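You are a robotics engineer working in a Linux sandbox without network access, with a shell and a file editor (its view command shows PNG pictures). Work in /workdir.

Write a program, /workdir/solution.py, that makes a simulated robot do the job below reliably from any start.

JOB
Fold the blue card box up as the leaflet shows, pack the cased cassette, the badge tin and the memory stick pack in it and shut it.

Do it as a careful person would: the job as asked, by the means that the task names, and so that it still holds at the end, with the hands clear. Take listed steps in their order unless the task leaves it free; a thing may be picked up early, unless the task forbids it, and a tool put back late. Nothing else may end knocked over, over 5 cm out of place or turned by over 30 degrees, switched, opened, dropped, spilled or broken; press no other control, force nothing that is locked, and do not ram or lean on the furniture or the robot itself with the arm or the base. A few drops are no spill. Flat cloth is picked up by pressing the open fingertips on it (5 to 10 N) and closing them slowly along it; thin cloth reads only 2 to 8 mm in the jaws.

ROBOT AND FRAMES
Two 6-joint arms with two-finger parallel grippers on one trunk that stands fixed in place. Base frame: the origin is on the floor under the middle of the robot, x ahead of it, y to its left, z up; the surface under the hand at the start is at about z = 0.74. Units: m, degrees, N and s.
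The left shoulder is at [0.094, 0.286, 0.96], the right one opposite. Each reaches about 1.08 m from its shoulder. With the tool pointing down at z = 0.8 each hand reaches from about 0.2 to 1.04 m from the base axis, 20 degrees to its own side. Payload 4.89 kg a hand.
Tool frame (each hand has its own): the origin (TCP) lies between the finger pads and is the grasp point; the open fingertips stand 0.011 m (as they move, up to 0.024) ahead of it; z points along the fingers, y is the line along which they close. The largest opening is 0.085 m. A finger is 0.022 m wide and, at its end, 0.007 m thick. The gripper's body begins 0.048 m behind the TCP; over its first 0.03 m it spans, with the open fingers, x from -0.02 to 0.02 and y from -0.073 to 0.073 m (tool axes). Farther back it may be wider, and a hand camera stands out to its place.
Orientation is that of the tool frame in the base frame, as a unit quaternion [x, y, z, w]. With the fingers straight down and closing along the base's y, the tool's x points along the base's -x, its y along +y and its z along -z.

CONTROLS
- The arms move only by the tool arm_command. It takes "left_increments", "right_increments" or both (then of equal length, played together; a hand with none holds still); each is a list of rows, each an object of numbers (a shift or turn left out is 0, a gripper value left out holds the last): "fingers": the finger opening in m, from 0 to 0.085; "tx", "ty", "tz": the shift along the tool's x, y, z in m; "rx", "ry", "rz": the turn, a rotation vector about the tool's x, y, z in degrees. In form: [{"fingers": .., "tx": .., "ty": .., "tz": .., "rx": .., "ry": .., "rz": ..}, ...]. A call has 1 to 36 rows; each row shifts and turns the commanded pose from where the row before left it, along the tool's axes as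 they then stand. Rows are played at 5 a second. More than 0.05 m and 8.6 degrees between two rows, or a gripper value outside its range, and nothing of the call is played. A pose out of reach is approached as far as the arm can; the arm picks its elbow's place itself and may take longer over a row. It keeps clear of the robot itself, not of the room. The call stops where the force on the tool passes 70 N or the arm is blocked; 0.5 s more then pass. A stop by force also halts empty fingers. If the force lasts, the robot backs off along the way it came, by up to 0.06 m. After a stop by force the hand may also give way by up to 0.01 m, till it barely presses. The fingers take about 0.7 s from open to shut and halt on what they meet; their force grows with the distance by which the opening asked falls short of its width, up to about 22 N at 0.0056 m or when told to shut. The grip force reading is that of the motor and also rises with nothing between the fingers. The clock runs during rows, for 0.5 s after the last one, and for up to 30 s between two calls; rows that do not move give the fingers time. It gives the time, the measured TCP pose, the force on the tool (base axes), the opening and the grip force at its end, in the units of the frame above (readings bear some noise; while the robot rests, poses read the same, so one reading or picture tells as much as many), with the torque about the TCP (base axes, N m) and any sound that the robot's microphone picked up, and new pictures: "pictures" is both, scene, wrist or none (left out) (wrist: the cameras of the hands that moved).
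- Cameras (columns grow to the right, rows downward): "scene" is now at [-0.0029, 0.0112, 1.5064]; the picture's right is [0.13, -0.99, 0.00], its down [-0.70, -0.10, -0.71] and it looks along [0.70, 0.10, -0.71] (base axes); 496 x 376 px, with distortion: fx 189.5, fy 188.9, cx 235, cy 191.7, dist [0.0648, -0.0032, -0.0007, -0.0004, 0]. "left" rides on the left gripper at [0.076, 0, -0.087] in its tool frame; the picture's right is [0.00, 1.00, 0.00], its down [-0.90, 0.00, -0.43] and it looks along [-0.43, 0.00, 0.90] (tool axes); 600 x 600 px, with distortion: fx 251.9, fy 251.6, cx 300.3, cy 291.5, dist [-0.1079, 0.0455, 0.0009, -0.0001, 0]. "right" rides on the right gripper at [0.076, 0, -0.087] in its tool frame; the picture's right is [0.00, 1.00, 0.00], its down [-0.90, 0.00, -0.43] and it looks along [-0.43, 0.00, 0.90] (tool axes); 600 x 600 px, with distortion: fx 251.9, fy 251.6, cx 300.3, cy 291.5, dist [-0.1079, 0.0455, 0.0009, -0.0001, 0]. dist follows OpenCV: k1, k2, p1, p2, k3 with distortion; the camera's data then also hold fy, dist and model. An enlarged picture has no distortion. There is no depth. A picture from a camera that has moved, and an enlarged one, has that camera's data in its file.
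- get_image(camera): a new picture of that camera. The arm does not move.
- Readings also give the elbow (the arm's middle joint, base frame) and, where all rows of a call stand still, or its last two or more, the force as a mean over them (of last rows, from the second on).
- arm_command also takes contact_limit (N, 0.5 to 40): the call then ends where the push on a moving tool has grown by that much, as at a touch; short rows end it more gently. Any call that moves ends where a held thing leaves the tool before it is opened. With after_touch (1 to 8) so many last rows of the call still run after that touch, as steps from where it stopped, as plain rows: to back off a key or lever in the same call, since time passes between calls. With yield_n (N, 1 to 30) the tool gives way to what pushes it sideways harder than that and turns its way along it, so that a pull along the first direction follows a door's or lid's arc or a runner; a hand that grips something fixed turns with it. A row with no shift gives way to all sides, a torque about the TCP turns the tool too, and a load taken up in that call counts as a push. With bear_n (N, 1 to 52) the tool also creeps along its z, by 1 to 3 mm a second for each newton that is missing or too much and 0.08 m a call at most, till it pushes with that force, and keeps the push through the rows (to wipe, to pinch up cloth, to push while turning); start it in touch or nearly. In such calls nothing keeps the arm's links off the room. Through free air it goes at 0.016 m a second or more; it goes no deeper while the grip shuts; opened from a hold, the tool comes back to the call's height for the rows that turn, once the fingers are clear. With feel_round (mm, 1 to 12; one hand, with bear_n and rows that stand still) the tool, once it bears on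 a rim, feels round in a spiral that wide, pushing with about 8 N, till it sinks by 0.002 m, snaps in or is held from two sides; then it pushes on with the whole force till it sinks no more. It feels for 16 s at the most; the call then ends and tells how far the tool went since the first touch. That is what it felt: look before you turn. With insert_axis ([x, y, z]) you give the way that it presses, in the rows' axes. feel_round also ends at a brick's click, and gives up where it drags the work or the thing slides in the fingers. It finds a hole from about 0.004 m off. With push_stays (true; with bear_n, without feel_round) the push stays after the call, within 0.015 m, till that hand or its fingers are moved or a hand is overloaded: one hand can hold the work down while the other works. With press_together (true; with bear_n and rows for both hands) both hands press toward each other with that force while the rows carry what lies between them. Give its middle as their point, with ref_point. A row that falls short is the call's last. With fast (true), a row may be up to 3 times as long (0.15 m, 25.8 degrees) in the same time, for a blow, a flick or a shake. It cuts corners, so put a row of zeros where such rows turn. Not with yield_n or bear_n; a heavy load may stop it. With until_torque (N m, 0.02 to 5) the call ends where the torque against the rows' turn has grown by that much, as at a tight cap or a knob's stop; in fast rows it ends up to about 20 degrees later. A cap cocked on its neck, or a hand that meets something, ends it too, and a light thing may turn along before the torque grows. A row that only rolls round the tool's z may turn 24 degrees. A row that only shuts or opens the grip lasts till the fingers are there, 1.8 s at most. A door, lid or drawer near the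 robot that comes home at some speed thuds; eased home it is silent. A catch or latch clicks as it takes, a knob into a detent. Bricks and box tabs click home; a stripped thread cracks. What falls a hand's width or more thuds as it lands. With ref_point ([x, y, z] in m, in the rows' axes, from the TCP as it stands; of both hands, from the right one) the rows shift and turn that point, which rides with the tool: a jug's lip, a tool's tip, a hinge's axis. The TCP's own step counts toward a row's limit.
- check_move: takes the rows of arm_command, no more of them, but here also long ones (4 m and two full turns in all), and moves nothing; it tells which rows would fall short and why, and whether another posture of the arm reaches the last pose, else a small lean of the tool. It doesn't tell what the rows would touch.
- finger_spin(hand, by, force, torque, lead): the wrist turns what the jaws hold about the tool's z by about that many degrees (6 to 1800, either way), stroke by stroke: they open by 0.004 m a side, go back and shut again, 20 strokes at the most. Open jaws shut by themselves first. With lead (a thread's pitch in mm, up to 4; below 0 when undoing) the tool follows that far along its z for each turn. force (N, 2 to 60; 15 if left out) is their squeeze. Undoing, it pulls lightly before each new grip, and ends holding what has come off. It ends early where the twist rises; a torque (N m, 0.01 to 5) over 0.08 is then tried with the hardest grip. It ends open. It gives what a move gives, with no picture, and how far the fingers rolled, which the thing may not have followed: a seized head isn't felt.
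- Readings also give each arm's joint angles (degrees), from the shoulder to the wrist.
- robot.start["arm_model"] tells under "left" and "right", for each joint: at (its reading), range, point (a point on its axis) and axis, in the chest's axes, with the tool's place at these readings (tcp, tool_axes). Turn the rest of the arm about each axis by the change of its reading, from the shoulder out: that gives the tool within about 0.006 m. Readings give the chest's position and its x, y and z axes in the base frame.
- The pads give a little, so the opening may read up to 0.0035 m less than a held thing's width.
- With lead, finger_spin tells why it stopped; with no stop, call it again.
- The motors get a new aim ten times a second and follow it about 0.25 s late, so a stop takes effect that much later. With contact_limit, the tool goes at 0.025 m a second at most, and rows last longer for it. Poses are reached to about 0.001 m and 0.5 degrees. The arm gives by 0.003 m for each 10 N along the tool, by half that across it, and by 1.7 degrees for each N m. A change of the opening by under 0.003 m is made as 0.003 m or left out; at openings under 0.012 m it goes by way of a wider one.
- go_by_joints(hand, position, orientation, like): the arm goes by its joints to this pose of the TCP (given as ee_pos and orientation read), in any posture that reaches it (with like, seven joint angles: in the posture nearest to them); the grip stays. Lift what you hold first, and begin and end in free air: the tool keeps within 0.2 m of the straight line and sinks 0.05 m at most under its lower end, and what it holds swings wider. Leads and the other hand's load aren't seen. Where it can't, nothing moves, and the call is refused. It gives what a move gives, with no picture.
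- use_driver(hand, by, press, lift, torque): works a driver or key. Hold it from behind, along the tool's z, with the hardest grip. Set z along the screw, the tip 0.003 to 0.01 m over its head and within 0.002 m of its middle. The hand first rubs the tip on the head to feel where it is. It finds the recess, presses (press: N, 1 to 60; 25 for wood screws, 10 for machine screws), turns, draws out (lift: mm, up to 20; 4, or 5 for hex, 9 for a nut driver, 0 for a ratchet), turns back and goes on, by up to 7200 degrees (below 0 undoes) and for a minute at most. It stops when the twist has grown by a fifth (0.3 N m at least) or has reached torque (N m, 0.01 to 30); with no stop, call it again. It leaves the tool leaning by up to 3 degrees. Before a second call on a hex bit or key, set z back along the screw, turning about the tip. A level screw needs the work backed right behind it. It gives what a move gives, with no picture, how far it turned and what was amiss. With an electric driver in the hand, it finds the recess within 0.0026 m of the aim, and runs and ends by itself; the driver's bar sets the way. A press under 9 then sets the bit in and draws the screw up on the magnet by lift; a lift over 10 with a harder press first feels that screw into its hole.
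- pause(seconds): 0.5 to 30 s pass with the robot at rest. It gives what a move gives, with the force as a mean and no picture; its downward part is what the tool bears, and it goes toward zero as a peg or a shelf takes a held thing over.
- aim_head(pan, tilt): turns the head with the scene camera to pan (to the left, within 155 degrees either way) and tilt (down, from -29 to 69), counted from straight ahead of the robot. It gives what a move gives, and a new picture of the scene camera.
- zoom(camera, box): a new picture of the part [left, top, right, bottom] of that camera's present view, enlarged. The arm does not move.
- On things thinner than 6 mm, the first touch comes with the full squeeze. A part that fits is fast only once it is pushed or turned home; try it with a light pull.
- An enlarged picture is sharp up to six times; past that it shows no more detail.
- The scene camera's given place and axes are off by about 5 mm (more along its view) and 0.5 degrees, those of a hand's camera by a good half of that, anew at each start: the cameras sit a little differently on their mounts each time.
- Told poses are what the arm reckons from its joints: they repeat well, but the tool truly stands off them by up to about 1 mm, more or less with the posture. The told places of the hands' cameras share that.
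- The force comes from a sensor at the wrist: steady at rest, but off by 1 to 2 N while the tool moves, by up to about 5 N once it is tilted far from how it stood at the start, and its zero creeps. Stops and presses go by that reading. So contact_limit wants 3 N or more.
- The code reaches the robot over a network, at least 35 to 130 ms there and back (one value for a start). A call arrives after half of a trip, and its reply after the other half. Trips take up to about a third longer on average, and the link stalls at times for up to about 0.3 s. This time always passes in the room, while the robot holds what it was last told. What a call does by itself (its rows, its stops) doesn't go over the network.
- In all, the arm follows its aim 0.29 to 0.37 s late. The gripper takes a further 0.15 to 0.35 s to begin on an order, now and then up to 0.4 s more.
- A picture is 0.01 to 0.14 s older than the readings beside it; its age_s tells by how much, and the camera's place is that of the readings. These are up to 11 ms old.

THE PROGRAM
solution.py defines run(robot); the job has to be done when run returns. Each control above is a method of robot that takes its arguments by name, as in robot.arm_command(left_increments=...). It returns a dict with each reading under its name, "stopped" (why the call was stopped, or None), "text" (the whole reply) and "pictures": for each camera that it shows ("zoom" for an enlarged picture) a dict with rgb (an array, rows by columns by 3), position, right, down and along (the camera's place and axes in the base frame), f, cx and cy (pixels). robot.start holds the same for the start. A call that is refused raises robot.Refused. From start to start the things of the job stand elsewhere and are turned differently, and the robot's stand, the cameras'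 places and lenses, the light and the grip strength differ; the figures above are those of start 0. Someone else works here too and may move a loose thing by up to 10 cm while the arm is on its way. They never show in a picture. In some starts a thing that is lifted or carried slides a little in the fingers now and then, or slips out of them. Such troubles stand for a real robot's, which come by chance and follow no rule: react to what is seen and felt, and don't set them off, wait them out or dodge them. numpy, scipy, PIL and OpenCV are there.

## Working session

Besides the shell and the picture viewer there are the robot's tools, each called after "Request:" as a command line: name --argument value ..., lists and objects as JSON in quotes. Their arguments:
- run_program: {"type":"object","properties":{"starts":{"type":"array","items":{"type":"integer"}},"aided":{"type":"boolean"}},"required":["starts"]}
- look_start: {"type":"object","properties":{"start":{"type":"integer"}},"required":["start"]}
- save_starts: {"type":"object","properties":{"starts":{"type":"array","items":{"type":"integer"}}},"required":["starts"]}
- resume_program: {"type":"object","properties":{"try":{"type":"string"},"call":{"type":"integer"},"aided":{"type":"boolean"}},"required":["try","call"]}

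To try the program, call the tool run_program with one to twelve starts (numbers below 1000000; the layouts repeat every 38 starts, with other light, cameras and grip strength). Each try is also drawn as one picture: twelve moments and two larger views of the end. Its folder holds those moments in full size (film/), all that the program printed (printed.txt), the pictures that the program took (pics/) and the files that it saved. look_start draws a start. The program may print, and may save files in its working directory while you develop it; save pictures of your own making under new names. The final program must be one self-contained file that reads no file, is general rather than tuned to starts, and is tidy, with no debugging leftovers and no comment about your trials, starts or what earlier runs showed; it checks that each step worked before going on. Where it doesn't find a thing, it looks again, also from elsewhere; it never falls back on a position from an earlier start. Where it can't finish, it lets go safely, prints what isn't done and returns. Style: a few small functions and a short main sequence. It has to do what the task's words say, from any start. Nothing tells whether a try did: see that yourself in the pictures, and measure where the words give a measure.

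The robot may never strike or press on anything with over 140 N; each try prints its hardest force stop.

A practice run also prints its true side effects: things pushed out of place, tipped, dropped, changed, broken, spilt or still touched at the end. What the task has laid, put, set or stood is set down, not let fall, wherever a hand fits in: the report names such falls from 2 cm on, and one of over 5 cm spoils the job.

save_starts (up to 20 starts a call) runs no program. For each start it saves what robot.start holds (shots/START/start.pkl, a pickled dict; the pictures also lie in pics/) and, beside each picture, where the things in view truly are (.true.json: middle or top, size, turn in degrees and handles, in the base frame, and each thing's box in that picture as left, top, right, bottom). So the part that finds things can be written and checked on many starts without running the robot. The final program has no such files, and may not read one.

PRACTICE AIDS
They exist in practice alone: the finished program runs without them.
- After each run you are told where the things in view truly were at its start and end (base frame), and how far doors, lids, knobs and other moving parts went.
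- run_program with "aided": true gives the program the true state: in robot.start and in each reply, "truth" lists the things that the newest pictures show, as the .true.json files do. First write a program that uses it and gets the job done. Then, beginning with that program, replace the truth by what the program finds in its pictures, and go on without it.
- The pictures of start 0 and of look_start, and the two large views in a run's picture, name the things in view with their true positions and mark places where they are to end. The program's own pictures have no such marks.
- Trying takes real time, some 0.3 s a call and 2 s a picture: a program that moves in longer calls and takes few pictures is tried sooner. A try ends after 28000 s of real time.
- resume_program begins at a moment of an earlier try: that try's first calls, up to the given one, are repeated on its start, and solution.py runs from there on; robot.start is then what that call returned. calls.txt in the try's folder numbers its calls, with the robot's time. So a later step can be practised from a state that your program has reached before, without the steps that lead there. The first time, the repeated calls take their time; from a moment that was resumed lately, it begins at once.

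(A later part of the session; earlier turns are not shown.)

View /workdir/pics/m.png

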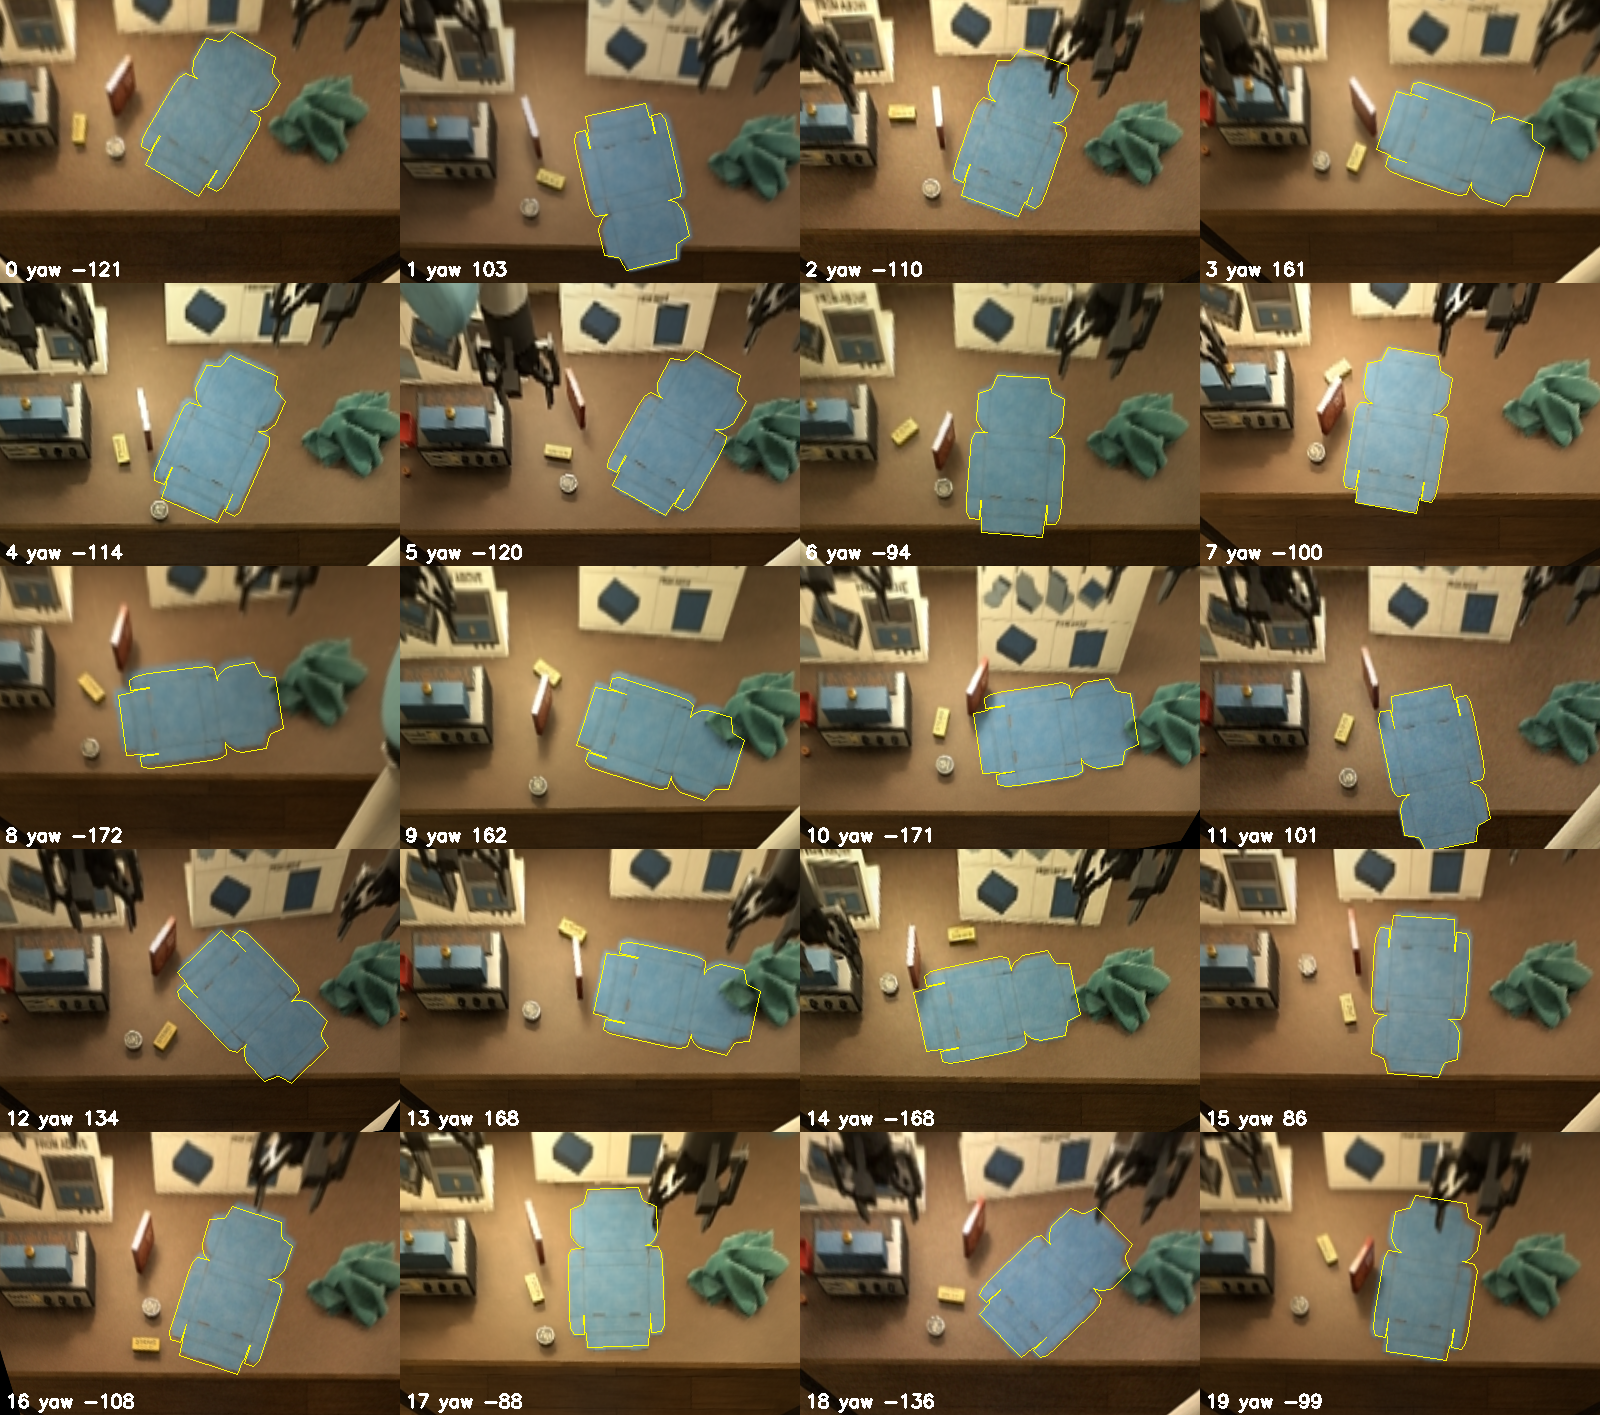

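```bash
cd /workdir; ls; ls dev; cat dev/lib0.py
```

```text
dev
pics
runs
shots
solution.py
start0
summ.py
e1.py
e10.py
e11.py
e12.py
e13.py
e14.py
e15.py
e16.py
e17.py
e18.py
e19.py
e2.py
e3.py
e4.py
e5.py
e6.py
e7.py
e8.py
e9.py
f1.py
f2.py
f3.py
f4.py
f5.py
ik.py
lay.py
lg.sh
lg2.sh
lib0.py
mk.sh
mont.py
vis0.py
import numpy as np, pickle, json
import cv2
from scipy.spatial.transform import Rotation as Rot
np.set_printoptions(precision=4, suppress=True, linewidth=200)
def rv(axis, deg):
    a=np.array(axis,float); return Rot.from_rotvec(a/np.linalg.norm(a)*np.radians(deg)).as_matrix()
DOWN=np.diag([-1.,1,-1])
X,Y,Z=np.eye(3)
class Rig:
    def __init__(s, robot):
        s.robot=robot; s.last=robot.start
        s.cmd={h:s.meas(h) for h in ('left','right')}
    def meas(s,h):
        return np.array(s.last[h+'_ee_pos'],float), Rot.from_quat(s.last[h+'_orientation']).as_matrix()
    def force(s,h): return np.array(s.last[h+'_wrist_force'])
    def move(s,left=None,right=None,step=0.04,turn=8,pics='none',carry=False,**kw):
        W={h:[w] if isinstance(w,tuple) else list(w) for h,w in (('left',left),('right',right)) if w is not None}
        m=max(len(w) for w in W.values()); T={h:[] for h in W}; at=dict(s.cmd)
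        for i in range(m):
            to={}
            for h,w in W.items():
                x=tuple(w[i]) if i<len(w) else (); x+=(None,)*(3-len(x))
                to[h]=(at[h][0] if x[0] is None else np.array(x[0],float),at[h][1] if x[1] is None else x[1],x[2])
            rot={h:Rot.from_matrix(at[h][1].T@to[h][1]).as_rotvec() for h in W}
            n=int(np.ceil(max(max(np.linalg.norm(to[h][0]-at[h][0])/step,np.degrees(np.linalg.norm(rot[h]))/turn,0.5) for h in W)-1e-6))
            for h in W:
                T[h]+=[(at[h][0]+(to[h][0]-at[h][0])*k/n,at[h][1]@Rot.from_rotvec(rot[h]*k/n).as_matrix(),to[h][2]) for k in range(1,n+1)]
                at[h]=to[h][:2]
        N=len(T[h])
        for a in range(0,N,36):
            rows={}
            for h in W:
                p,R=s.cmd[h]; rows[h+'_increments']=[]
                for q,Q,f in T[h][a:a+36]:
                    row=dict(zip(('tx','ty','tz','rx','ry','rz'),map(float,[*(R.T@(q-p)),*Rot.from_matrix(R.T@Q).as_rotvec(degrees=True)])))
                    if f is not None: row['fingers']=float(f)
                    rows[h+'_increments'].append(row); p,R=q,Q
            s.last=s.robot.arm_command(pictures=pics if a+36>=N else 'none',**rows,**kw)
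            txt=s.last['stopped']
            for l in s.last['text'].split('\n'):
                if not l.startswith(('left_','right_','time_s','chest','head pan','heard','stops so','left joints','right joints','stopped','truth')) and l.strip() and not txt: print('   NOTE',l[:260])
            if txt:
                print('   stopped:',txt[:100]); was=dict(s.cmd)
                k=a+int(txt.split('row ')[1].split()[0].strip(':'))-1
                for h in s.cmd:
                    mm=s.meas(h)
                    if "row's line" in txt and h in W:
                        p,R=T[h][k-1][:2] if k>a else s.cmd[h]; d=T[h][k][0]-p
                        if d@d>1e-12: p=p+d*((mm[0]-p)@d)/(d@d)
                        mm=(p,R)
                    s.cmd[h]=mm
                if 'held thing left' in txt and not carry:
                    return s.move(**{h:T[h][k:] if h in W else was[h] for h in s.cmd},pics=pics,**kw)
                return s.last
            for h in W: s.cmd[h]=s.meas(h) if h+' hand out of reach' in s.last['text'] and np.linalg.norm(s.meas(h)[0]-T[h][a:a+36][-1][0])>0.004 else T[h][a:a+36][-1][:2]
        return s.last
    def show(s,tag=''):
        for h in ('left','right'):
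            p,R=s.meas(h)
            print(tag,h[0],'t',s.last['time_s'],'p',p,'err',(p-s.cmd[h][0])*1000,'ang %.1f'%np.degrees(Rot.from_matrix(R.T@s.cmd[h][1]).magnitude()),'F',s.force(h),'w',s.last[h+'_width'],'q',s.last[h+'_joint angles'])
TIP=0.024
def proj(c,P):
    d=np.array(P)-np.array(c['position'])
    z=d@np.array(c['along']); x=d@np.array(c['right'])/z; y=d@np.array(c['down'])/z
    if c.get('dist') is not None:
        k1,k2,p1,p2,k3=c['dist']; r=x*x+y*y; g=1+r*(k1+r*(k2+r*k3))
        x,y=x*g+2*p1*x*y+p2*(r+2*x*x), y*g+p1*(r+2*y*y)+2*p2*x*y
    return np.stack([c['f']*x+c['cx'],c.get('fy',c['f'])*y+c['cy']],-1)
SHORT=lambda n:''.join(w[0] for w in n[14:].split()) if len(n[14:].split())>1 else n[14:]
class Dev(Rig):
    def __init__(s,robot):
        Rig.__init__(s,robot); s.scene=robot.get_image(camera='scene')['pictures']['scene']; s.o=None
        s.true(robot.start)
    def true(s,r,tag=''):
        T={t['name']:t for t in r.get('truth',[])}; s.T=T
        b=T.get('blue card box')
        if b and s.o is None: s.frame(b['centre'],b['yaw'])
        print(tag,'|','%d,%d,%d,%d'%(b['centre'][0]*1000,b['centre'][1]*1000,b['yaw'],b['tilt']) if b else None,' '.join('%s=%d'%(SHORT(n),t['now']) for n,t in sorted(T.items()) if n.startswith('blue card box') and abs(t.get('now',0))>0.9))
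        return T
    def frame(s,c,yaw):
        s.o=np.array([c[0],c[1],0.74]); s.B=rv(Z,yaw)
    def snap(s,tag='',w=45,at=(0,0,20)):
        u,v=proj(s.scene,s.P(*at))
        r=s.robot.zoom(camera='scene',box=[int(u-w),int(v-w*.76),int(u+w),int(v+w*.76)])
        return s.true(r,tag)
    def P(s,u,v,h): return s.o+s.B@np.array([u,v,h])/1000
    def tool(s,spin=0,lean=0,toward=0):
        """spin: turn about vertical (0: camera on the -v side); lean: hand's back leans toward azimuth 'toward' (0=+u)"""
        ax=rv(Z,toward)@Y
        return s.B@rv(ax,lean)@rv(Z,spin+90)@DOWN
    def tip(s,u,v,h,R,f=None,d=TIP): return (s.P(u,v,h)-R[:,2]*d,R,f)
    def where(s,h,d=TIP):
        p,R=s.meas(h); return s.B.T@(p+R[:,2]*d-s.o)*1000
    def st(s,tag=''):
        f=lambda v:','.join('%.0f'%x for x in v)
        print(tag,*['%s[%s]F[%s]w%.0f g%.0f'%(h[0].upper(),f(s.where(h,TIP-0.013*(s.last[h+'_width']>0.08))),f(s.B.T@s.force(h)),s.last[h+'_width']*1000,s.last[h+'_gripper_force']) for h in ('left','right')],*['%s: %s'%kv for kv in s.last.items() if 'sound' in kv[0] or 'hear' in kv[0]],*[l for l in s.last['text'].split('\n') if 'sound' in l or 'hear' in l or 'click' in l])
    def both(s,tag,**k):
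        import sys,io
        o=sys.stdout; sys.stdout=b=io.StringIO(); s.st(tag); s.snap('',**k); sys.stdout=o; print(b.getvalue().replace('\n',' '))
    def bear(s,h,n,rows=5):
        s.last=s.robot.arm_command(bear_n=n,push_stays=True,pictures='none',**{h+'_increments':[{}]*rows}); s.cmd[h]=s.meas(h); s.st('bear')
    def ang(s,name):
        t=s.T.get('blue card box '+name); return t['now'] if t else None

def quiet(fn):
    def run(robot):
        import sys,io
        o=sys.stdout; sys.stdout=open('log.txt','w')
        try: fn(robot)
        except Exception:
            import traceback; traceback.print_exc(file=sys.stdout); traceback.print_exc(file=o)
        finally:
            sys.stdout.close(); sys.stdout=o
    return run
```

```bash
cd /workdir/dev; cat f1.py; echo -------; cat f2.py
```

```text
cosd=lambda a:np.cos(np.radians(a)); sind=lambda a:np.sin(np.radians(a))
HAND={1:'right',-1:'left'}
OPEN=0.011
def refit(g):
    b=g.T['blue card box']; yaw=b['yaw']
    P={n[14:]:np.array(t['pivot']) for n,t in g.T.items() if n.startswith('blue card box ') and 'pivot' in t}
    if 'left side' in P and 'right side' in P:
        d=P['right side']-P['left side']; yaw=(yaw+np.degrees(np.arctan2(d[1],d[0])))/2
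    g.frame(b['centre'],yaw)
def hold(g,t):
    while t>0: g.last=g.robot.pause(seconds=min(t,30)); t-=30
def drag(g,c,yaw,at=(0,30)):
    R=g.tool(0)
    g.move(right=g.tip(*at,90,R,0.085,OPEN)); g.move(right=g.tip(*at,8,R,None,OPEN)); g.move(right=g.tip(*at,-2,R,None,OPEN),step=0.003); g.st('press')
    g.frame(c,yaw); R=g.tool(0)
    g.move(right=g.tip(*at,-2,R,None,OPEN),step=0.012,turn=4); g.st('dragged')
    g.move(right=g.tip(*at,90,R,None,OPEN)); g.move(right=g.tip(160,0,120,g.tool(90),None,OPEN)); g.snap('dragged',w=60); refit(g)
def fold_side(g,s,over=139,wait=30):
    W,H=HAND[s],HAND[-s]
    mv=lambda w=None,h=None,**k:g.move(**{W:w,H:h},**k)
    out=0 if s>0 else 180
    RH=g.tool(-90*s,20,out+180); RW=g.tool(90*s)
    mv(g.tip(s*163,0,90,RW,0),g.tip(-s*35,0,90,RH,0.085,0.011))
    mv(g.tip(s*163,0,4,RW,0),g.tip(-s*35,0,10,RH,0.085,0.011))
    mv(g.tip(s*163,0,0,RW),g.tip(-s*35,0,-12,RH,0.085,0.011),step=0.003); g.st('hold')
    F=21;u=152-F/2.7
    mv(g.tip(s*u,0,0,RW),step=0.003)
    f=s*(g.B.T@g.force(W))[0]; u+=(f-F)/2.7
    mv(g.tip(s*u,0,0,RW),step=0.003); g.st('push %d'%F)
    e=s*g.where(W)[0]; pre=e-u; L=45
    mv([g.tip(s*(e-L+(L-pre)*cosd(a)),0,(L-pre)*sind(a),RW) for a in range(3,58,3)]); g.st('lifted')
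    mv([g.tip(s*(e-L+(L+3)*cosd(50)),0,(L)*sind(50),RW),g.tip(s*160,0,33,RW)],step=0.005)
    hu=e-10.3-45
    R2=g.tool(90*s,15,out)
    corner=lambda u,z:g.tip(s*(u+10.6),0,z-2.8,R2)
    mv([corner(147,7.5)],step=0.01)
    path=[corner(hu+45*cosd(a)+1.5*sind(a)-10*sind(15),1.5+45*sind(a)-1.5*cosd(a)-10*cosd(15)) for a in range(22,76,6)]
    arc=lambda a:corner(hu+35*cosd(a)+1.5*sind(a),1.5+35*sind(a)-1.5*cosd(a))
    mv(path+[arc(a) for a in np.linspace(78,over,10)]); g.st('over'); g.snap('over',w=40)
    hold(g,wait); g.st('held'); g.snap('held',w=40)
    mv([arc(a) for a in np.linspace(over,70,8)])
    mv(corner(130,90)); mv(None,g.tip(-s*35,0,10,RH,0.085,0.011),step=0.005); mv(None,g.tip(-s*35,0,90,RH,0.085,0.011))
    g.snap('free',w=40); refit(g)
def fold_ears(g,s,over=160,wait=5):
    W,H=HAND[s],HAND[-s]
    mv=lambda w=None,h=None,**k:g.move(**{W:w,H:h},**k)
    out=0 if s>0 else 180
    RH=g.tool(-90*s,20,out+180); RW=g.tool(90*s,5,out)
    mv(g.tip(s*130,-110,90,RW,0),g.tip(-s*40,0,90,RH,0.085,0.011))
    mv(None,g.tip(-s*40,0,10,RH,0.085,0.011))
    mv(None,g.tip(-s*40,0,-5,RH,0.085,0.011),step=0.003); g.st('hold')
    for e in (-1,1):
        def arc(a,z=20):
            d=np.array([-sind(a),cosd(a)]); n=np.array([cosd(a),sind(a)])
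            c=np.array([99,73.5])+34*d+1.5*n+np.array([10.5*np.clip(n[0]*3,-1,1),11*np.clip(n[1]*3,-1,1)])
            return g.tip(s*c[0],e*c[1],z,RW)
        mv([arc(-35,70),arc(-35)])
        mv([arc(a) for a in np.linspace(-35,over,22)]); hold(g,wait)
        mv([arc(a) for a in np.linspace(over,65,8)]+[arc(65,70)])
    g.snap('ears',w=40)
    mv([g.tip(s*122,0,70,RW),g.tip(s*122,0,30,RW)]); mv(g.tip(s*106,0,30,RW),step=0.004); g.st('nudge'); g.snap('nudge',w=40); mv(g.tip(s*122,0,30,RW),step=0.005)
    mv(g.tip(s*130,0,90,RW),g.tip(-s*35,0,90,RH,0.085,0.011))
    g.snap('free',w=40); refit(g)
-------
def tipd(w): return (24-56.9+np.sqrt(57.15**2-(w/2-5.5)**2))/1000
def slide(g,h,s,c,yaw,v=0):
    R=g.tool(0); mv=lambda w,**k:g.move(**{h:w},**k)
    mv(g.tip(s*101,v,100,R,0.04)); mv(g.tip(s*101,v,14,R,0.04)); mv([g.tip(s*99,v,14,R,0.02),g.tip(s*96.5,v,14,R,0.0),g.tip(s*96.5,v,14,R,0.0)]); g.st('pinch')
    g.frame(c,yaw); R=g.tool(0)
    mv(g.tip(s*96.5,v,14,R),step=0.015,turn=5); g.st('slid')
    mv([g.tip(s*96.5,v,14,R,0.045)]*2); mv(g.tip(s*96.5,v,110,R)); g.snap('slid',w=60); refit(g)

def poke(g,u,v,z,lam,c,spin=-90):
    """closed fingers leaning lam toward -v, with the tip's corner c (+1 far, -1 near) at (u,v,z)"""
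    R=g.tool(spin,lam,270)
    return g.tip(u,v-6.5*c*cosd(lam),z-6.5*c*sind(lam),R,0.0)


def ramp(hinge,L,a,lam,d):
    return (hinge-L*cosd(a)-1.5*sind(a)+d*sind(lam),1.5+L*sind(a)-1.5*cosd(a)-d*cosd(lam),lam,1)
def face(hinge,r,a,lam):
    return (hinge-r*cosd(a)-1.5*sind(a),1.5+r*sind(a)-1.5*cosd(a),lam,1)
def precrease(g,u=-40):
    RH=g.tool(180)
    J=lambda *a:poke(g,u,*a)
    S=lambda t:g.both(t,w=50,at=(0,-80,20))
    g.move(left=J(-195,110,35,1),right=g.tip(40,-116,90,RH,0.0))
    g.move(left=J(-195,-35,35,1),right=g.tip(40,-116,10,RH))
    g.move(left=J(-158,-35,35,1),right=g.tip(40,-116,-14,RH),step=0.004); g.st('hold')
    g.move(left=[J(*ramp(-128.3,46,a,35-a/4,26-a/5)) for a in range(0,61,10)],step=0.004); S(60)
    g.move(left=[J(*face(-128.3,33,a,20)) for a in (70,80,90,94)],step=0.004); hold(g,3); S(94)
    g.move(left=[J(*face(-128.3,33,a,20)) for a in (80,60)]+[J(*ramp(-128.3,46,35,20,20))],step=0.01); S('back'); refit(g)
    RH=g.tool(90,22,60)
    g.move(right=[g.tip(40,-116,70,g.tool(180)),g.tip(10,-20,70,RH),g.tip(10,-20,10,RH)]); g.move(right=g.tip(10,-20,-8,RH),step=0.003)
    g.move(left=[J(*ramp(-128.3,46,a,15,16)) for a in (45,55,65,75)]+[J(*face(-128.3,r,a,15)) for a,r in ((85,30),(95,28),(105,27),(120,27),(130,28),(140,29),(150,30),(160,30))],step=0.004); hold(g,6); S(160)
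    g.move(left=[J(*face(-128.3,30,a,15)) for a in (140,120,100,80)]+[J(-175,30,20,1)],step=0.01); S('rest')
    g.move(right=g.tip(10,-20,90,RH),step=0.02)
def front_up(g,u=0):
    RH=g.tool(90,22,60)
    J=lambda *a:poke(g,u,*a)
    S=lambda t:g.both(t,w=50,at=(0,-80,20))
    g.move(left=J(-150,30,35,1),right=g.tip(20,55,90,RH,0.0))
    g.move(left=J(-140,-13,35,1),right=g.tip(20,55,10,RH))
    g.move(right=g.tip(20,55,-10,RH),step=0.003); g.st('hold')
    g.move(left=[J(*ramp(-76.5,52,a,35-a/5,18)) for a in range(0,61,10)],step=0.004); S(60)
    g.move(left=[J(*face(-76.5,35,a,20)) for a in (70,80,90,93)],step=0.004); hold(g,5); S(90)
    g.move(left=[J(*face(-76.5,35,a,20)) for a in (80,65,50,40)]+[J(-130,30,20,1),J(-130,110,0,1)],step=0.01); S('rest')
def jaws(g,u,v,z,w,lam=0):
    """open jaws, the near pad's tip at (v,z)"""
    return g.tip(u,v+w/2*cosd(lam),z+w/2*sind(lam),g.tool(-90,lam,270),w/1000,tipd(w))
def tuck(g,u=-15):
    S=lambda t:g.both(t,w=50,at=(0,-80,20))
    J=lambda *a:jaws(g,u,*a)
    g.move(left=J(-125,90,80,25)); g.move(left=J(-120,25,80,25),step=0.02); g.move(left=J(-100,25,80,25),step=0.005)
    g.move(left=J(-77.5,36,70,25),step=0.005); S('upright')
    g.move(left=[J(-77.5,38,55,25),J(-77.5,38,44,25)],step=0.003); S('ready')
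    def at(b):
        lam=np.interp(b,[-75,-20],[0,25]); hv,hz=np.interp(b,[-90,-50],[-70.5,-75]),np.interp(b,[-90,-50],[49,52.5])
        v,z=hv+37*cosd(b)-1.5*sind(b),hz+37*sind(b)+1.5*cosd(b); w=(v+77.5)/cosd(lam)
        return J(-77.5,z-w*sind(lam),w,lam)
    b0=0
    for b in (-20,-40,-60,-70,-80):
        g.move(left=[at(x) for x in np.arange(b0,b-1,-5)]+[at(b)]*2,step=0.003,turn=3); S(b); b0=b
    g.move(left=[at(-90)[:2]+(0.0,)]*4,step=0.002); S('shut')
    g.move(left=[J(-85,12,30)]*3); S('open')
```

```bash
cd /workdir/dev; cat f3.py; echo -------; cat f4.py; echo ------; cat f5.py
```

```text
def tilted(g,a,u,v,z,lam,f=None):
    dv,dz=v-76.5,z-1.5
    return g.tip(u,76.5+dv*cosd(a)+dz*sind(a),1.5-dv*sind(a)+dz*cosd(a),g.tool(0,lam-a,270),f)
def back_up(g,c):
    S=lambda t:g.both(t,w=70,at=(0,60,40))
    J=lambda a,z=20,f=None:tilted(g,a,96.5,-10,z,35,f)
    g.move(right=J(0,110,0.04)); g.move(right=J(0,20)); g.move(right=[J(0,20,0.0)]*3); g.st('pinch')
    g.frame(c,-90)
    g.move(right=J(0),step=0.015); S('slid')
    RH=g.tool(-90,30,125)
    g.move(left=[g.tip(-100,0,140,g.tool(-90),0.0),g.tip(-10,112,90,RH,0.0)]); g.move(left=g.tip(-10,112,12,RH)); g.move(left=g.tip(-10,112,-4,RH),step=0.003); g.st('hold')
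    for a0,a1 in ((0,30),(30,60),(60,85),(85,92)):
        g.move(right=[J(a) for a in np.linspace(a0,a1,7)[1:]]); S(a1)
    hold(g,10); S('held')
    g.move(right=[J(a) for a in np.linspace(92,56,7)[1:]]); S('back')
    g.move(right=[J(56,20,0.04)]*3); g.move(right=J(56,100)); S('free')
    g.move(left=g.tip(-10,112,12,RH),step=0.005); g.move(left=g.tip(-60,160,120,RH)); S('clear')
def fold_flap(g,W,az,hinge,L,back,F=21,over=151,wait=12,hl=20,press=-12,r=28):
    """hinge: (u,v) middle of the hinge; az: direction in which the flap points"""
    H='left' if W=='right' else 'right'
    mv=lambda w=None,h=None,**k:g.move(**{W:w,H:h},**k)
    d=np.array([cosd(az),sind(az)]); hinge=np.array(hinge,float)
    T=lambda x,z,R,f=None,dd=TIP:g.tip(*(hinge+d*x),z,R,f,dd)
    RH=g.tool(az-90,hl,az+180); RW=g.tool(az+90)
    if az==90: RW=g.tool(180)
    mv(T(L+21,90,RW,0),T(-back,90,RH,0.085,OPEN))
    mv(T(L+21,4,RW,0),T(-back,10,RH,0.085,OPEN))
    mv(T(L+21,0,RW),T(-back,press,RH,0.085,OPEN),step=0.003); g.st('hold')
    x=L+10-F/2.7
    mv(T(x,0,RW),step=0.003)
    f=(g.B.T@g.force(W))[:2]@d; x+=(f-F)/2.7
    mv(T(x,0,RW),step=0.003); g.st('push %d'%F)
    e=(g.where(W)[:2]-hinge)@d; pre=e-x
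    mv([T(e-L+(L-pre)*cosd(a),(L-pre)*sind(a),RW) for a in range(3,58,3)]); g.both('lifted',w=50,at=(*hinge,10))
    mv([T(e-L+(L+3)*cosd(50),L*sind(50),RW),T(L+18,L*0.73,RW)],step=0.005)
    hu=e-10.3-L; print('hinge offset',hu)
    R2=g.tool(az+90,15,az)
    corner=lambda x,z:T(x+10.6,z-2.8,R2)
    mv([corner(L+5,6)],step=0.01)
    path=[corner(hu+L*cosd(a)+1.5*sind(a)-(L-r)*sind(15),1.5+L*sind(a)-1.5*cosd(a)-(L-r)*cosd(15)) for a in range(22,76,6)]
    arc=lambda a:corner(hu+r*cosd(a)+1.5*sind(a),1.5+r*sind(a)-1.5*cosd(a))
    mv(path+[arc(a) for a in np.linspace(78,over,10)]); g.both('over',w=50,at=(*hinge,10))
    hold(g,wait)
    mv([arc(a) for a in np.linspace(over,70,8)])
    mv(corner(30,90)); mv(None,T(-back,10,RH,0.085,OPEN),step=0.005); mv(None,T(-back,90,RH,0.085,OPEN))
    g.both('free',w=50,at=(*hinge,10))
def lidfit(g):
    t=g.T['blue card box lid']; b=g.T['blue card box']; g.frame(t['centre'],b['yaw']); g.o-=g.B@[0,0.194,0]
def tip_back(g,c,a0=42):
    S=lambda t:g.both(t,w=70,at=(0,60,60))
    J=lambda a,z=20,f=None:tilted(g,a,96.5,-10,z,20,f)
    g.move(left=g.tip(-180,60,200,g.tool(-90),0.0),right=g.tip(140,200,200,g.tool(90)))
    g.move(right=J(a0,110,0.04)); g.move(right=J(a0,20)); g.move(right=[J(a0,20,0.0)]*3); g.st('pinch')
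    g.move(right=[J(a) for a in np.linspace(a0,0,9)[1:]]); S('down')
    g.frame(c,-90)
    g.move(right=J(0),step=0.015)
    g.move(right=[J(0,20,0.04)]*3); g.move(right=J(0,130)); S('free')
def close_lid(g,b0=45):
    S=lambda t:g.both(t,w=70,at=(0,30,60))
    RH=g.tool(0,35,270)
    H=lambda d:g.tip(-50,-78-d*sind(35),48+d*cosd(35),RH,0.0)
    R=g.tool(180,15,90)
    K=lambda v,z:g.tip(25,v+10.6,z-2.8,R,0.0)
    g.move(left=H(60),right=g.tip(140,150,260,g.tool(90,15,90),0.0)); g.move(left=H(6),right=K(76.5+189*cosd(b0)+35,260)); g.move(left=H(-4),step=0.003)
    g.move(right=K(76.5+189*cosd(b0)+30,189*sind(b0)-35)); S('ready')
    g.move(right=[K(76.5+189*cosd(a)+1.5-6,1.5+189*sind(a)-23) for a in np.linspace(b0-5,90,12)],step=0.01); S('upright')
    arc=lambda a:K(76.5+120*cosd(a)+1.5*sind(a),47.3+120*sind(a)-1.5*cosd(a))
    a0=100
    for a1 in (130,155,165,172,178,181,184):
        g.move(right=[arc(a) for a in np.arange(a0,a1,3)]+[arc(a1)],step=0.006); S(a1); a0=a1
    hold(g,10); S('held')
    g.move(right=[arc(a) for a in (180,175,170)]+[K(-40,130)],step=0.005); S('free')
    g.move(left=H(80)); hold(g,10); S('end')
-------
def lid_axes(bw,lid):
    t=bw+lid
    return np.array([0,76.5+45.8*cosd(bw),1.5+45.8*sind(bw)]),np.array([0,cosd(t),sind(t)]),np.array([0,sind(t),-cosd(t)])
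def straddle(g,s,bw,lid,uB,w=36,r=105,deep=0):
    R=g.tool(-40*s,36,90-59*s); Q=g.B.T@R
    Hh,es,n=lid_axes(bw,lid); k=-s*np.sign(Q[0,1]); d=tipd(w)*1000
    C=lambda k:np.array([[x,k*y,d] for x in (-10.3,10.3) for y in (w/2,w/2+7)])@Q.T
    p=np.linalg.solve([n,s*X,es],[1.5-deep+n@Hh-(C(k)@n).min(),uB-(C(-k)@X*s).min(),r+es@Hh-es@Q[:,2]*d])
    return (g.P(*p),R,w/1000)
def lid_up(g,b0=40,to=48):
    S=lambda t:g.both(t,w=70,at=(0,30,60))
    RH=g.tool(0,35,270)
    H=lambda d:g.tip(-20,-78-d*sind(35),48+d*cosd(35),RH,0.0)
    R=g.tool(0,15,90)
    K=lambda v,z:g.tip(20,v+10.6,z-2.8,R,0.0)
    g.move(left=H(60),right=g.tip(100,50,240,R,0.0)); g.move(left=H(6),right=K(76.5+189*cosd(b0)+35,240)); g.move(left=H(-4),step=0.003)
    g.move(right=K(76.5+189*cosd(b0)+30,189*sind(b0)-35)); S('ready')
    g.move(right=[K(76.5+189*cosd(a)+1.5-6,1.5+189*sind(a)-23) for a in np.linspace(b0-5,90,12)],step=0.01); S('upright')
    arc=lambda a:K(76.5+120*cosd(a)+1.5*sind(a),47.3+120*sind(a)-1.5*cosd(a))
    g.move(right=[arc(a) for a in np.arange(100,90+to+1,4)],step=0.006); hold(g,3); S('creased')
    g.move(right=[arc(a) for a in np.arange(90+to,59,-6)],step=0.01)
    g.move(right=K(150,240),left=H(80)); S('free')
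def shut(g):
    S=lambda t:g.both(t,w=70,at=(0,30,60))
    def go(L,**k): g.move(left=[straddle(g,-1,*a[:3],**dict(a[3:])) for a in L],right=[straddle(g,1,*a[:3],**dict(a[3:])) for a in L],**k)
    up=lambda w:(w[0]+Z*0.1,)+w[1:]
    g.move(left=g.tip(-170,0,240,straddle(g,-1,45,15,125)[1]))
    g.move(left=up(straddle(g,-1,45,15,122)),right=up(straddle(g,1,45,15,122)))
    go([(45,15,122)]); S('behind')
    go([(b,15+(b-45)/4.5,122-(b-45)/6) for b in range(50,91,5)],step=0.01); S('fwd')
    go([(90,25,91.5)],step=0.004); S('wings')
    go([(90,l,91.5) for l in range(28,53,3)],step=0.004); S('in')
    go([(90,55,95),(90,62,106),(90,70,106)],step=0.004); S(70)
    for l in (80,88,92,94):
        go([(90,l,106)],step=0.004); S(l)
    hold(g,6)
    go([(90,88,106),(90,45,112)],step=0.005); S('off')
    g.move(left=g.tip(-200,0,200,g.cmd['left'][1]),right=g.tip(200,0,200,g.cmd['right'][1]))
    for t in (5,25,30): hold(g,t); S(t)
def lid_up(g,b0=40,to=40):
    S=lambda t:g.both(t,w=70,at=(0,30,60))
    RH=g.tool(0,35,270)
    H=lambda d:g.tip(-20,-78-d*sind(35),48+d*cosd(35),RH,0.0)
    R=g.tool(0,5,90)
    K=lambda v,z,u=58:g.tip(u,v+10.6,z-1,R,0.0)
    v,z=76.5+189*cosd(b0)+20,189*sind(b0)-32
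    g.move(left=H(60),right=K(100,190,165)); g.move(left=H(6),right=K(v,z,165)); g.move(left=H(-4),step=0.003)
    g.move(right=K(v,z)); S('ready')
    g.move(right=[K(76.5+189*cosd(a)+1.5-2,1.5+189*sind(a)-23) for a in np.linspace(b0-5,90,12)],step=0.01); S('upright')
    arc=lambda a:K(76.5+120*cosd(a)+1.5*sind(a),47.3+120*sind(a)-1.5*cosd(a))
    g.move(right=[arc(a) for a in np.arange(94,90+to+1,4)],step=0.006); hold(g,3); S('creased')
    g.move(right=[arc(a) for a in np.linspace(90+to,90+30,3)],step=0.006)
def shut(g):
    S=lambda t:g.both(t,w=70,at=(0,30,60))
    V=lambda s,l,uB,deep=0:straddle(g,s,90,l,uB,deep=deep)
    def go(L,**k): g.move(left=[V(-1,*a) for a in L],right=[V(1,*a) for a in L],**k)
    p,R=g.cmd['left']; g.move(left=(p-R[:,2]*0.04,R),step=0.01); S('let go')
    g.move(left=[g.tip(-170,-90,130,g.tool(20,30,180),0.036),V(-1,30,150,-40)]); g.move(left=V(-1,30,112,-20)); g.move(left=V(-1,30,112),step=0.004); S('left V')
    p,R=g.cmd['right']; g.move(right=(p+g.B@lid_axes(90,30)[2]*0.03,R),step=0.01); S('right off')
    g.move(right=V(1,30,130,-40)); g.move(right=V(1,30,112,-20)); g.move(right=V(1,30,112),step=0.004); S('right V')
    go([(30,91.5)],step=0.004); S('wings')
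    go([(l,91.5) for l in range(33,53,3)],step=0.004); S('in')
    go([(55,95),(62,106),(70,106)],step=0.004); S(70)
    for l in (80,88,92,94):
        go([(l,106)],step=0.004); S(l)
    hold(g,6)
    go([(88,106),(45,112)],step=0.005); S('off')
    g.move(left=g.tip(-200,0,200,g.cmd['left'][1]),right=g.tip(200,0,200,g.cmd['right'][1]))
    for t in (5,25,30): hold(g,t); S(t)
def straddle(g,s,lid,out,up=0,bw=90,w=56,r=100,lam=18,rho=30):
    Hh,es,n=lid_axes(bw,lid); m=s*X*sind(lam)+n*cosd(lam)
    z=-(m*cosd(rho)+es*sind(rho)); x=es*cosd(rho)-m*sind(rho); c=-s*X*cosd(lam)+n*sind(lam); d=tipd(w)*1000
    A=z*d+c*w/2+x*10.3
    p=np.linalg.solve([n,c,es],[n@(Hh-A)+1.5,c@(Hh+s*X*94.5+n*0.5)+w/2,es@(Hh-z*d)+r])+s*X*out+n*up
    return (g.P(*p),g.B@np.column_stack([x,np.cross(z,x),z]),w/1000)
def shut(g):
    S=lambda t:g.both(t,w=70,at=(0,30,60))
    V=lambda s,*a:straddle(g,s,*a)
    def go(L,**k): return g.move(left=[V(-1,*a) for a in L],right=[V(1,*a) for a in L],**k)['stopped']
    p,R=g.cmd['left']; g.move(left=(p-R[:,2]*0.04,R),step=0.01)
    g.move(left=[g.tip(-170,-90,130,g.tool(0,25,180),0.056),V(-1,30,70,30)]); g.move(left=V(-1,30,26,15)); g.move(left=V(-1,30,26),step=0.004); S('left V')
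    p,R=g.cmd['right']; g.move(right=(p+g.B@lid_axes(90,30)[2]*0.03,R),step=0.01)
    g.move(right=V(1,30,40,30)); g.move(right=V(1,30,26,15)); g.move(right=V(1,30,26),step=0.004); S('right V')
    go([(30,0)],step=0.004); S('wings')
    go([(30,-5)],step=0.002); S('wings')
    if go([(l,-5) for l in range(33,55,3)],step=0.004,contact_limit=12): return S('jam')
    S('in')
    go([(56,5),(60,16),(70,16)],step=0.004); S(70)
    for l in (80,88,92,94):
        if go([(l,16)],step=0.004,contact_limit=12): S('jam'); break
        S(l)
    hold(g,6)
    go([(l-5,16),(80,16,50)],step=0.005); S('off')
    g.move(left=g.tip(-200,0,200,g.cmd['left'][1]),right=g.tip(200,0,200,g.cmd['right'][1]))
    for t in (5,25,30): hold(g,t); S(t)
------
def item(g,name):
    g.snap('look',w=90,at=(-200,80,0)); t=g.T[name]; return np.array(t['centre']),t['yaw']
def near(yaw,ref,per=180): return ref+(yaw-ref+per/2)%per-per/2
def pack_cassette(g,tau=58,ue=76,v=6,deep=16):
    S=lambda t:(g.both(t,w=50,at=(0,0,20)),print('    ',[(k,g.T['cased cassette'].get(k)) for k in ('centre','yaw','tilt')] if 'cased cassette' in g.T else None))
    c,yaw=item(g,'cased cassette'); R=rv(Z,near(yaw,0))@DOWN
    P=lambda z:np.array([c[0],c[1],0.74+z/1000+TIP])
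    g.move(left=(P(150),R,0.05),right=g.tip(220,0,200,g.tool(0))); g.move(left=(P(70-deep),R),step=0.02); g.move(left=[(None,None,0.0)]*3); g.st('grip')
    g.move(left=(P(150),R),step=0.02,carry=True)
    R=g.tool(0,tau,180); L=70-deep
    E=lambda z,f=None,du=0:g.tip(ue+du+8.5*cosd(tau),v,3+z+8.5*sind(tau),R,f,TIP+L/1000)
    g.move(left=[g.tip(-100,v,150,g.tool(0,20,180)),E(80)],step=0.03,carry=True); S('above')
    g.move(left=E(12),step=0.01,carry=True); g.move(left=E(0.5),step=0.003,carry=True); S('down')
    for w,z in ((30,0.5),(45,0.5),(60,1),(72,2),(85,4)):
        g.move(left=[E(z,w/1000)]*2); S(w)
    g.move(left=E(4,None,-7),step=0.003); S('back')
    g.move(left=E(90,None,-7),step=0.015); S('up')
def pack_flat(g,name,u,v,spin,size,opening):
    c,yaw=item(g,name); R=rv(Z,near(yaw,0) if 'tin' not in name else 0)@DOWN
    d=tipd(size)
    P=lambda z:np.array([c[0],c[1],0.74+z/1000+d])
    g.move(left=(P(130),R,(size+25)/1000)); g.move(left=(P(3),R),step=0.02); g.move(left=[(None,None,0.0)]*3); g.st('grip')
    g.move(left=(P(85),R),step=0.02,carry=True)
    R=g.tool(spin)
    g.move(left=g.tip(u,v,85,R,None,d),carry=True); g.move(left=g.tip(u,v,16,R,None,d),step=0.015,carry=True); g.move(left=g.tip(u,v,6.5,R,None,d),step=0.003,carry=True); g.st('down')
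    g.move(left=[(None,None,(size+opening)/1000)]*3); g.st('open'); g.move(left=g.tip(u,v,130,R,None,d),step=0.02); g.both('up',w=50)
```

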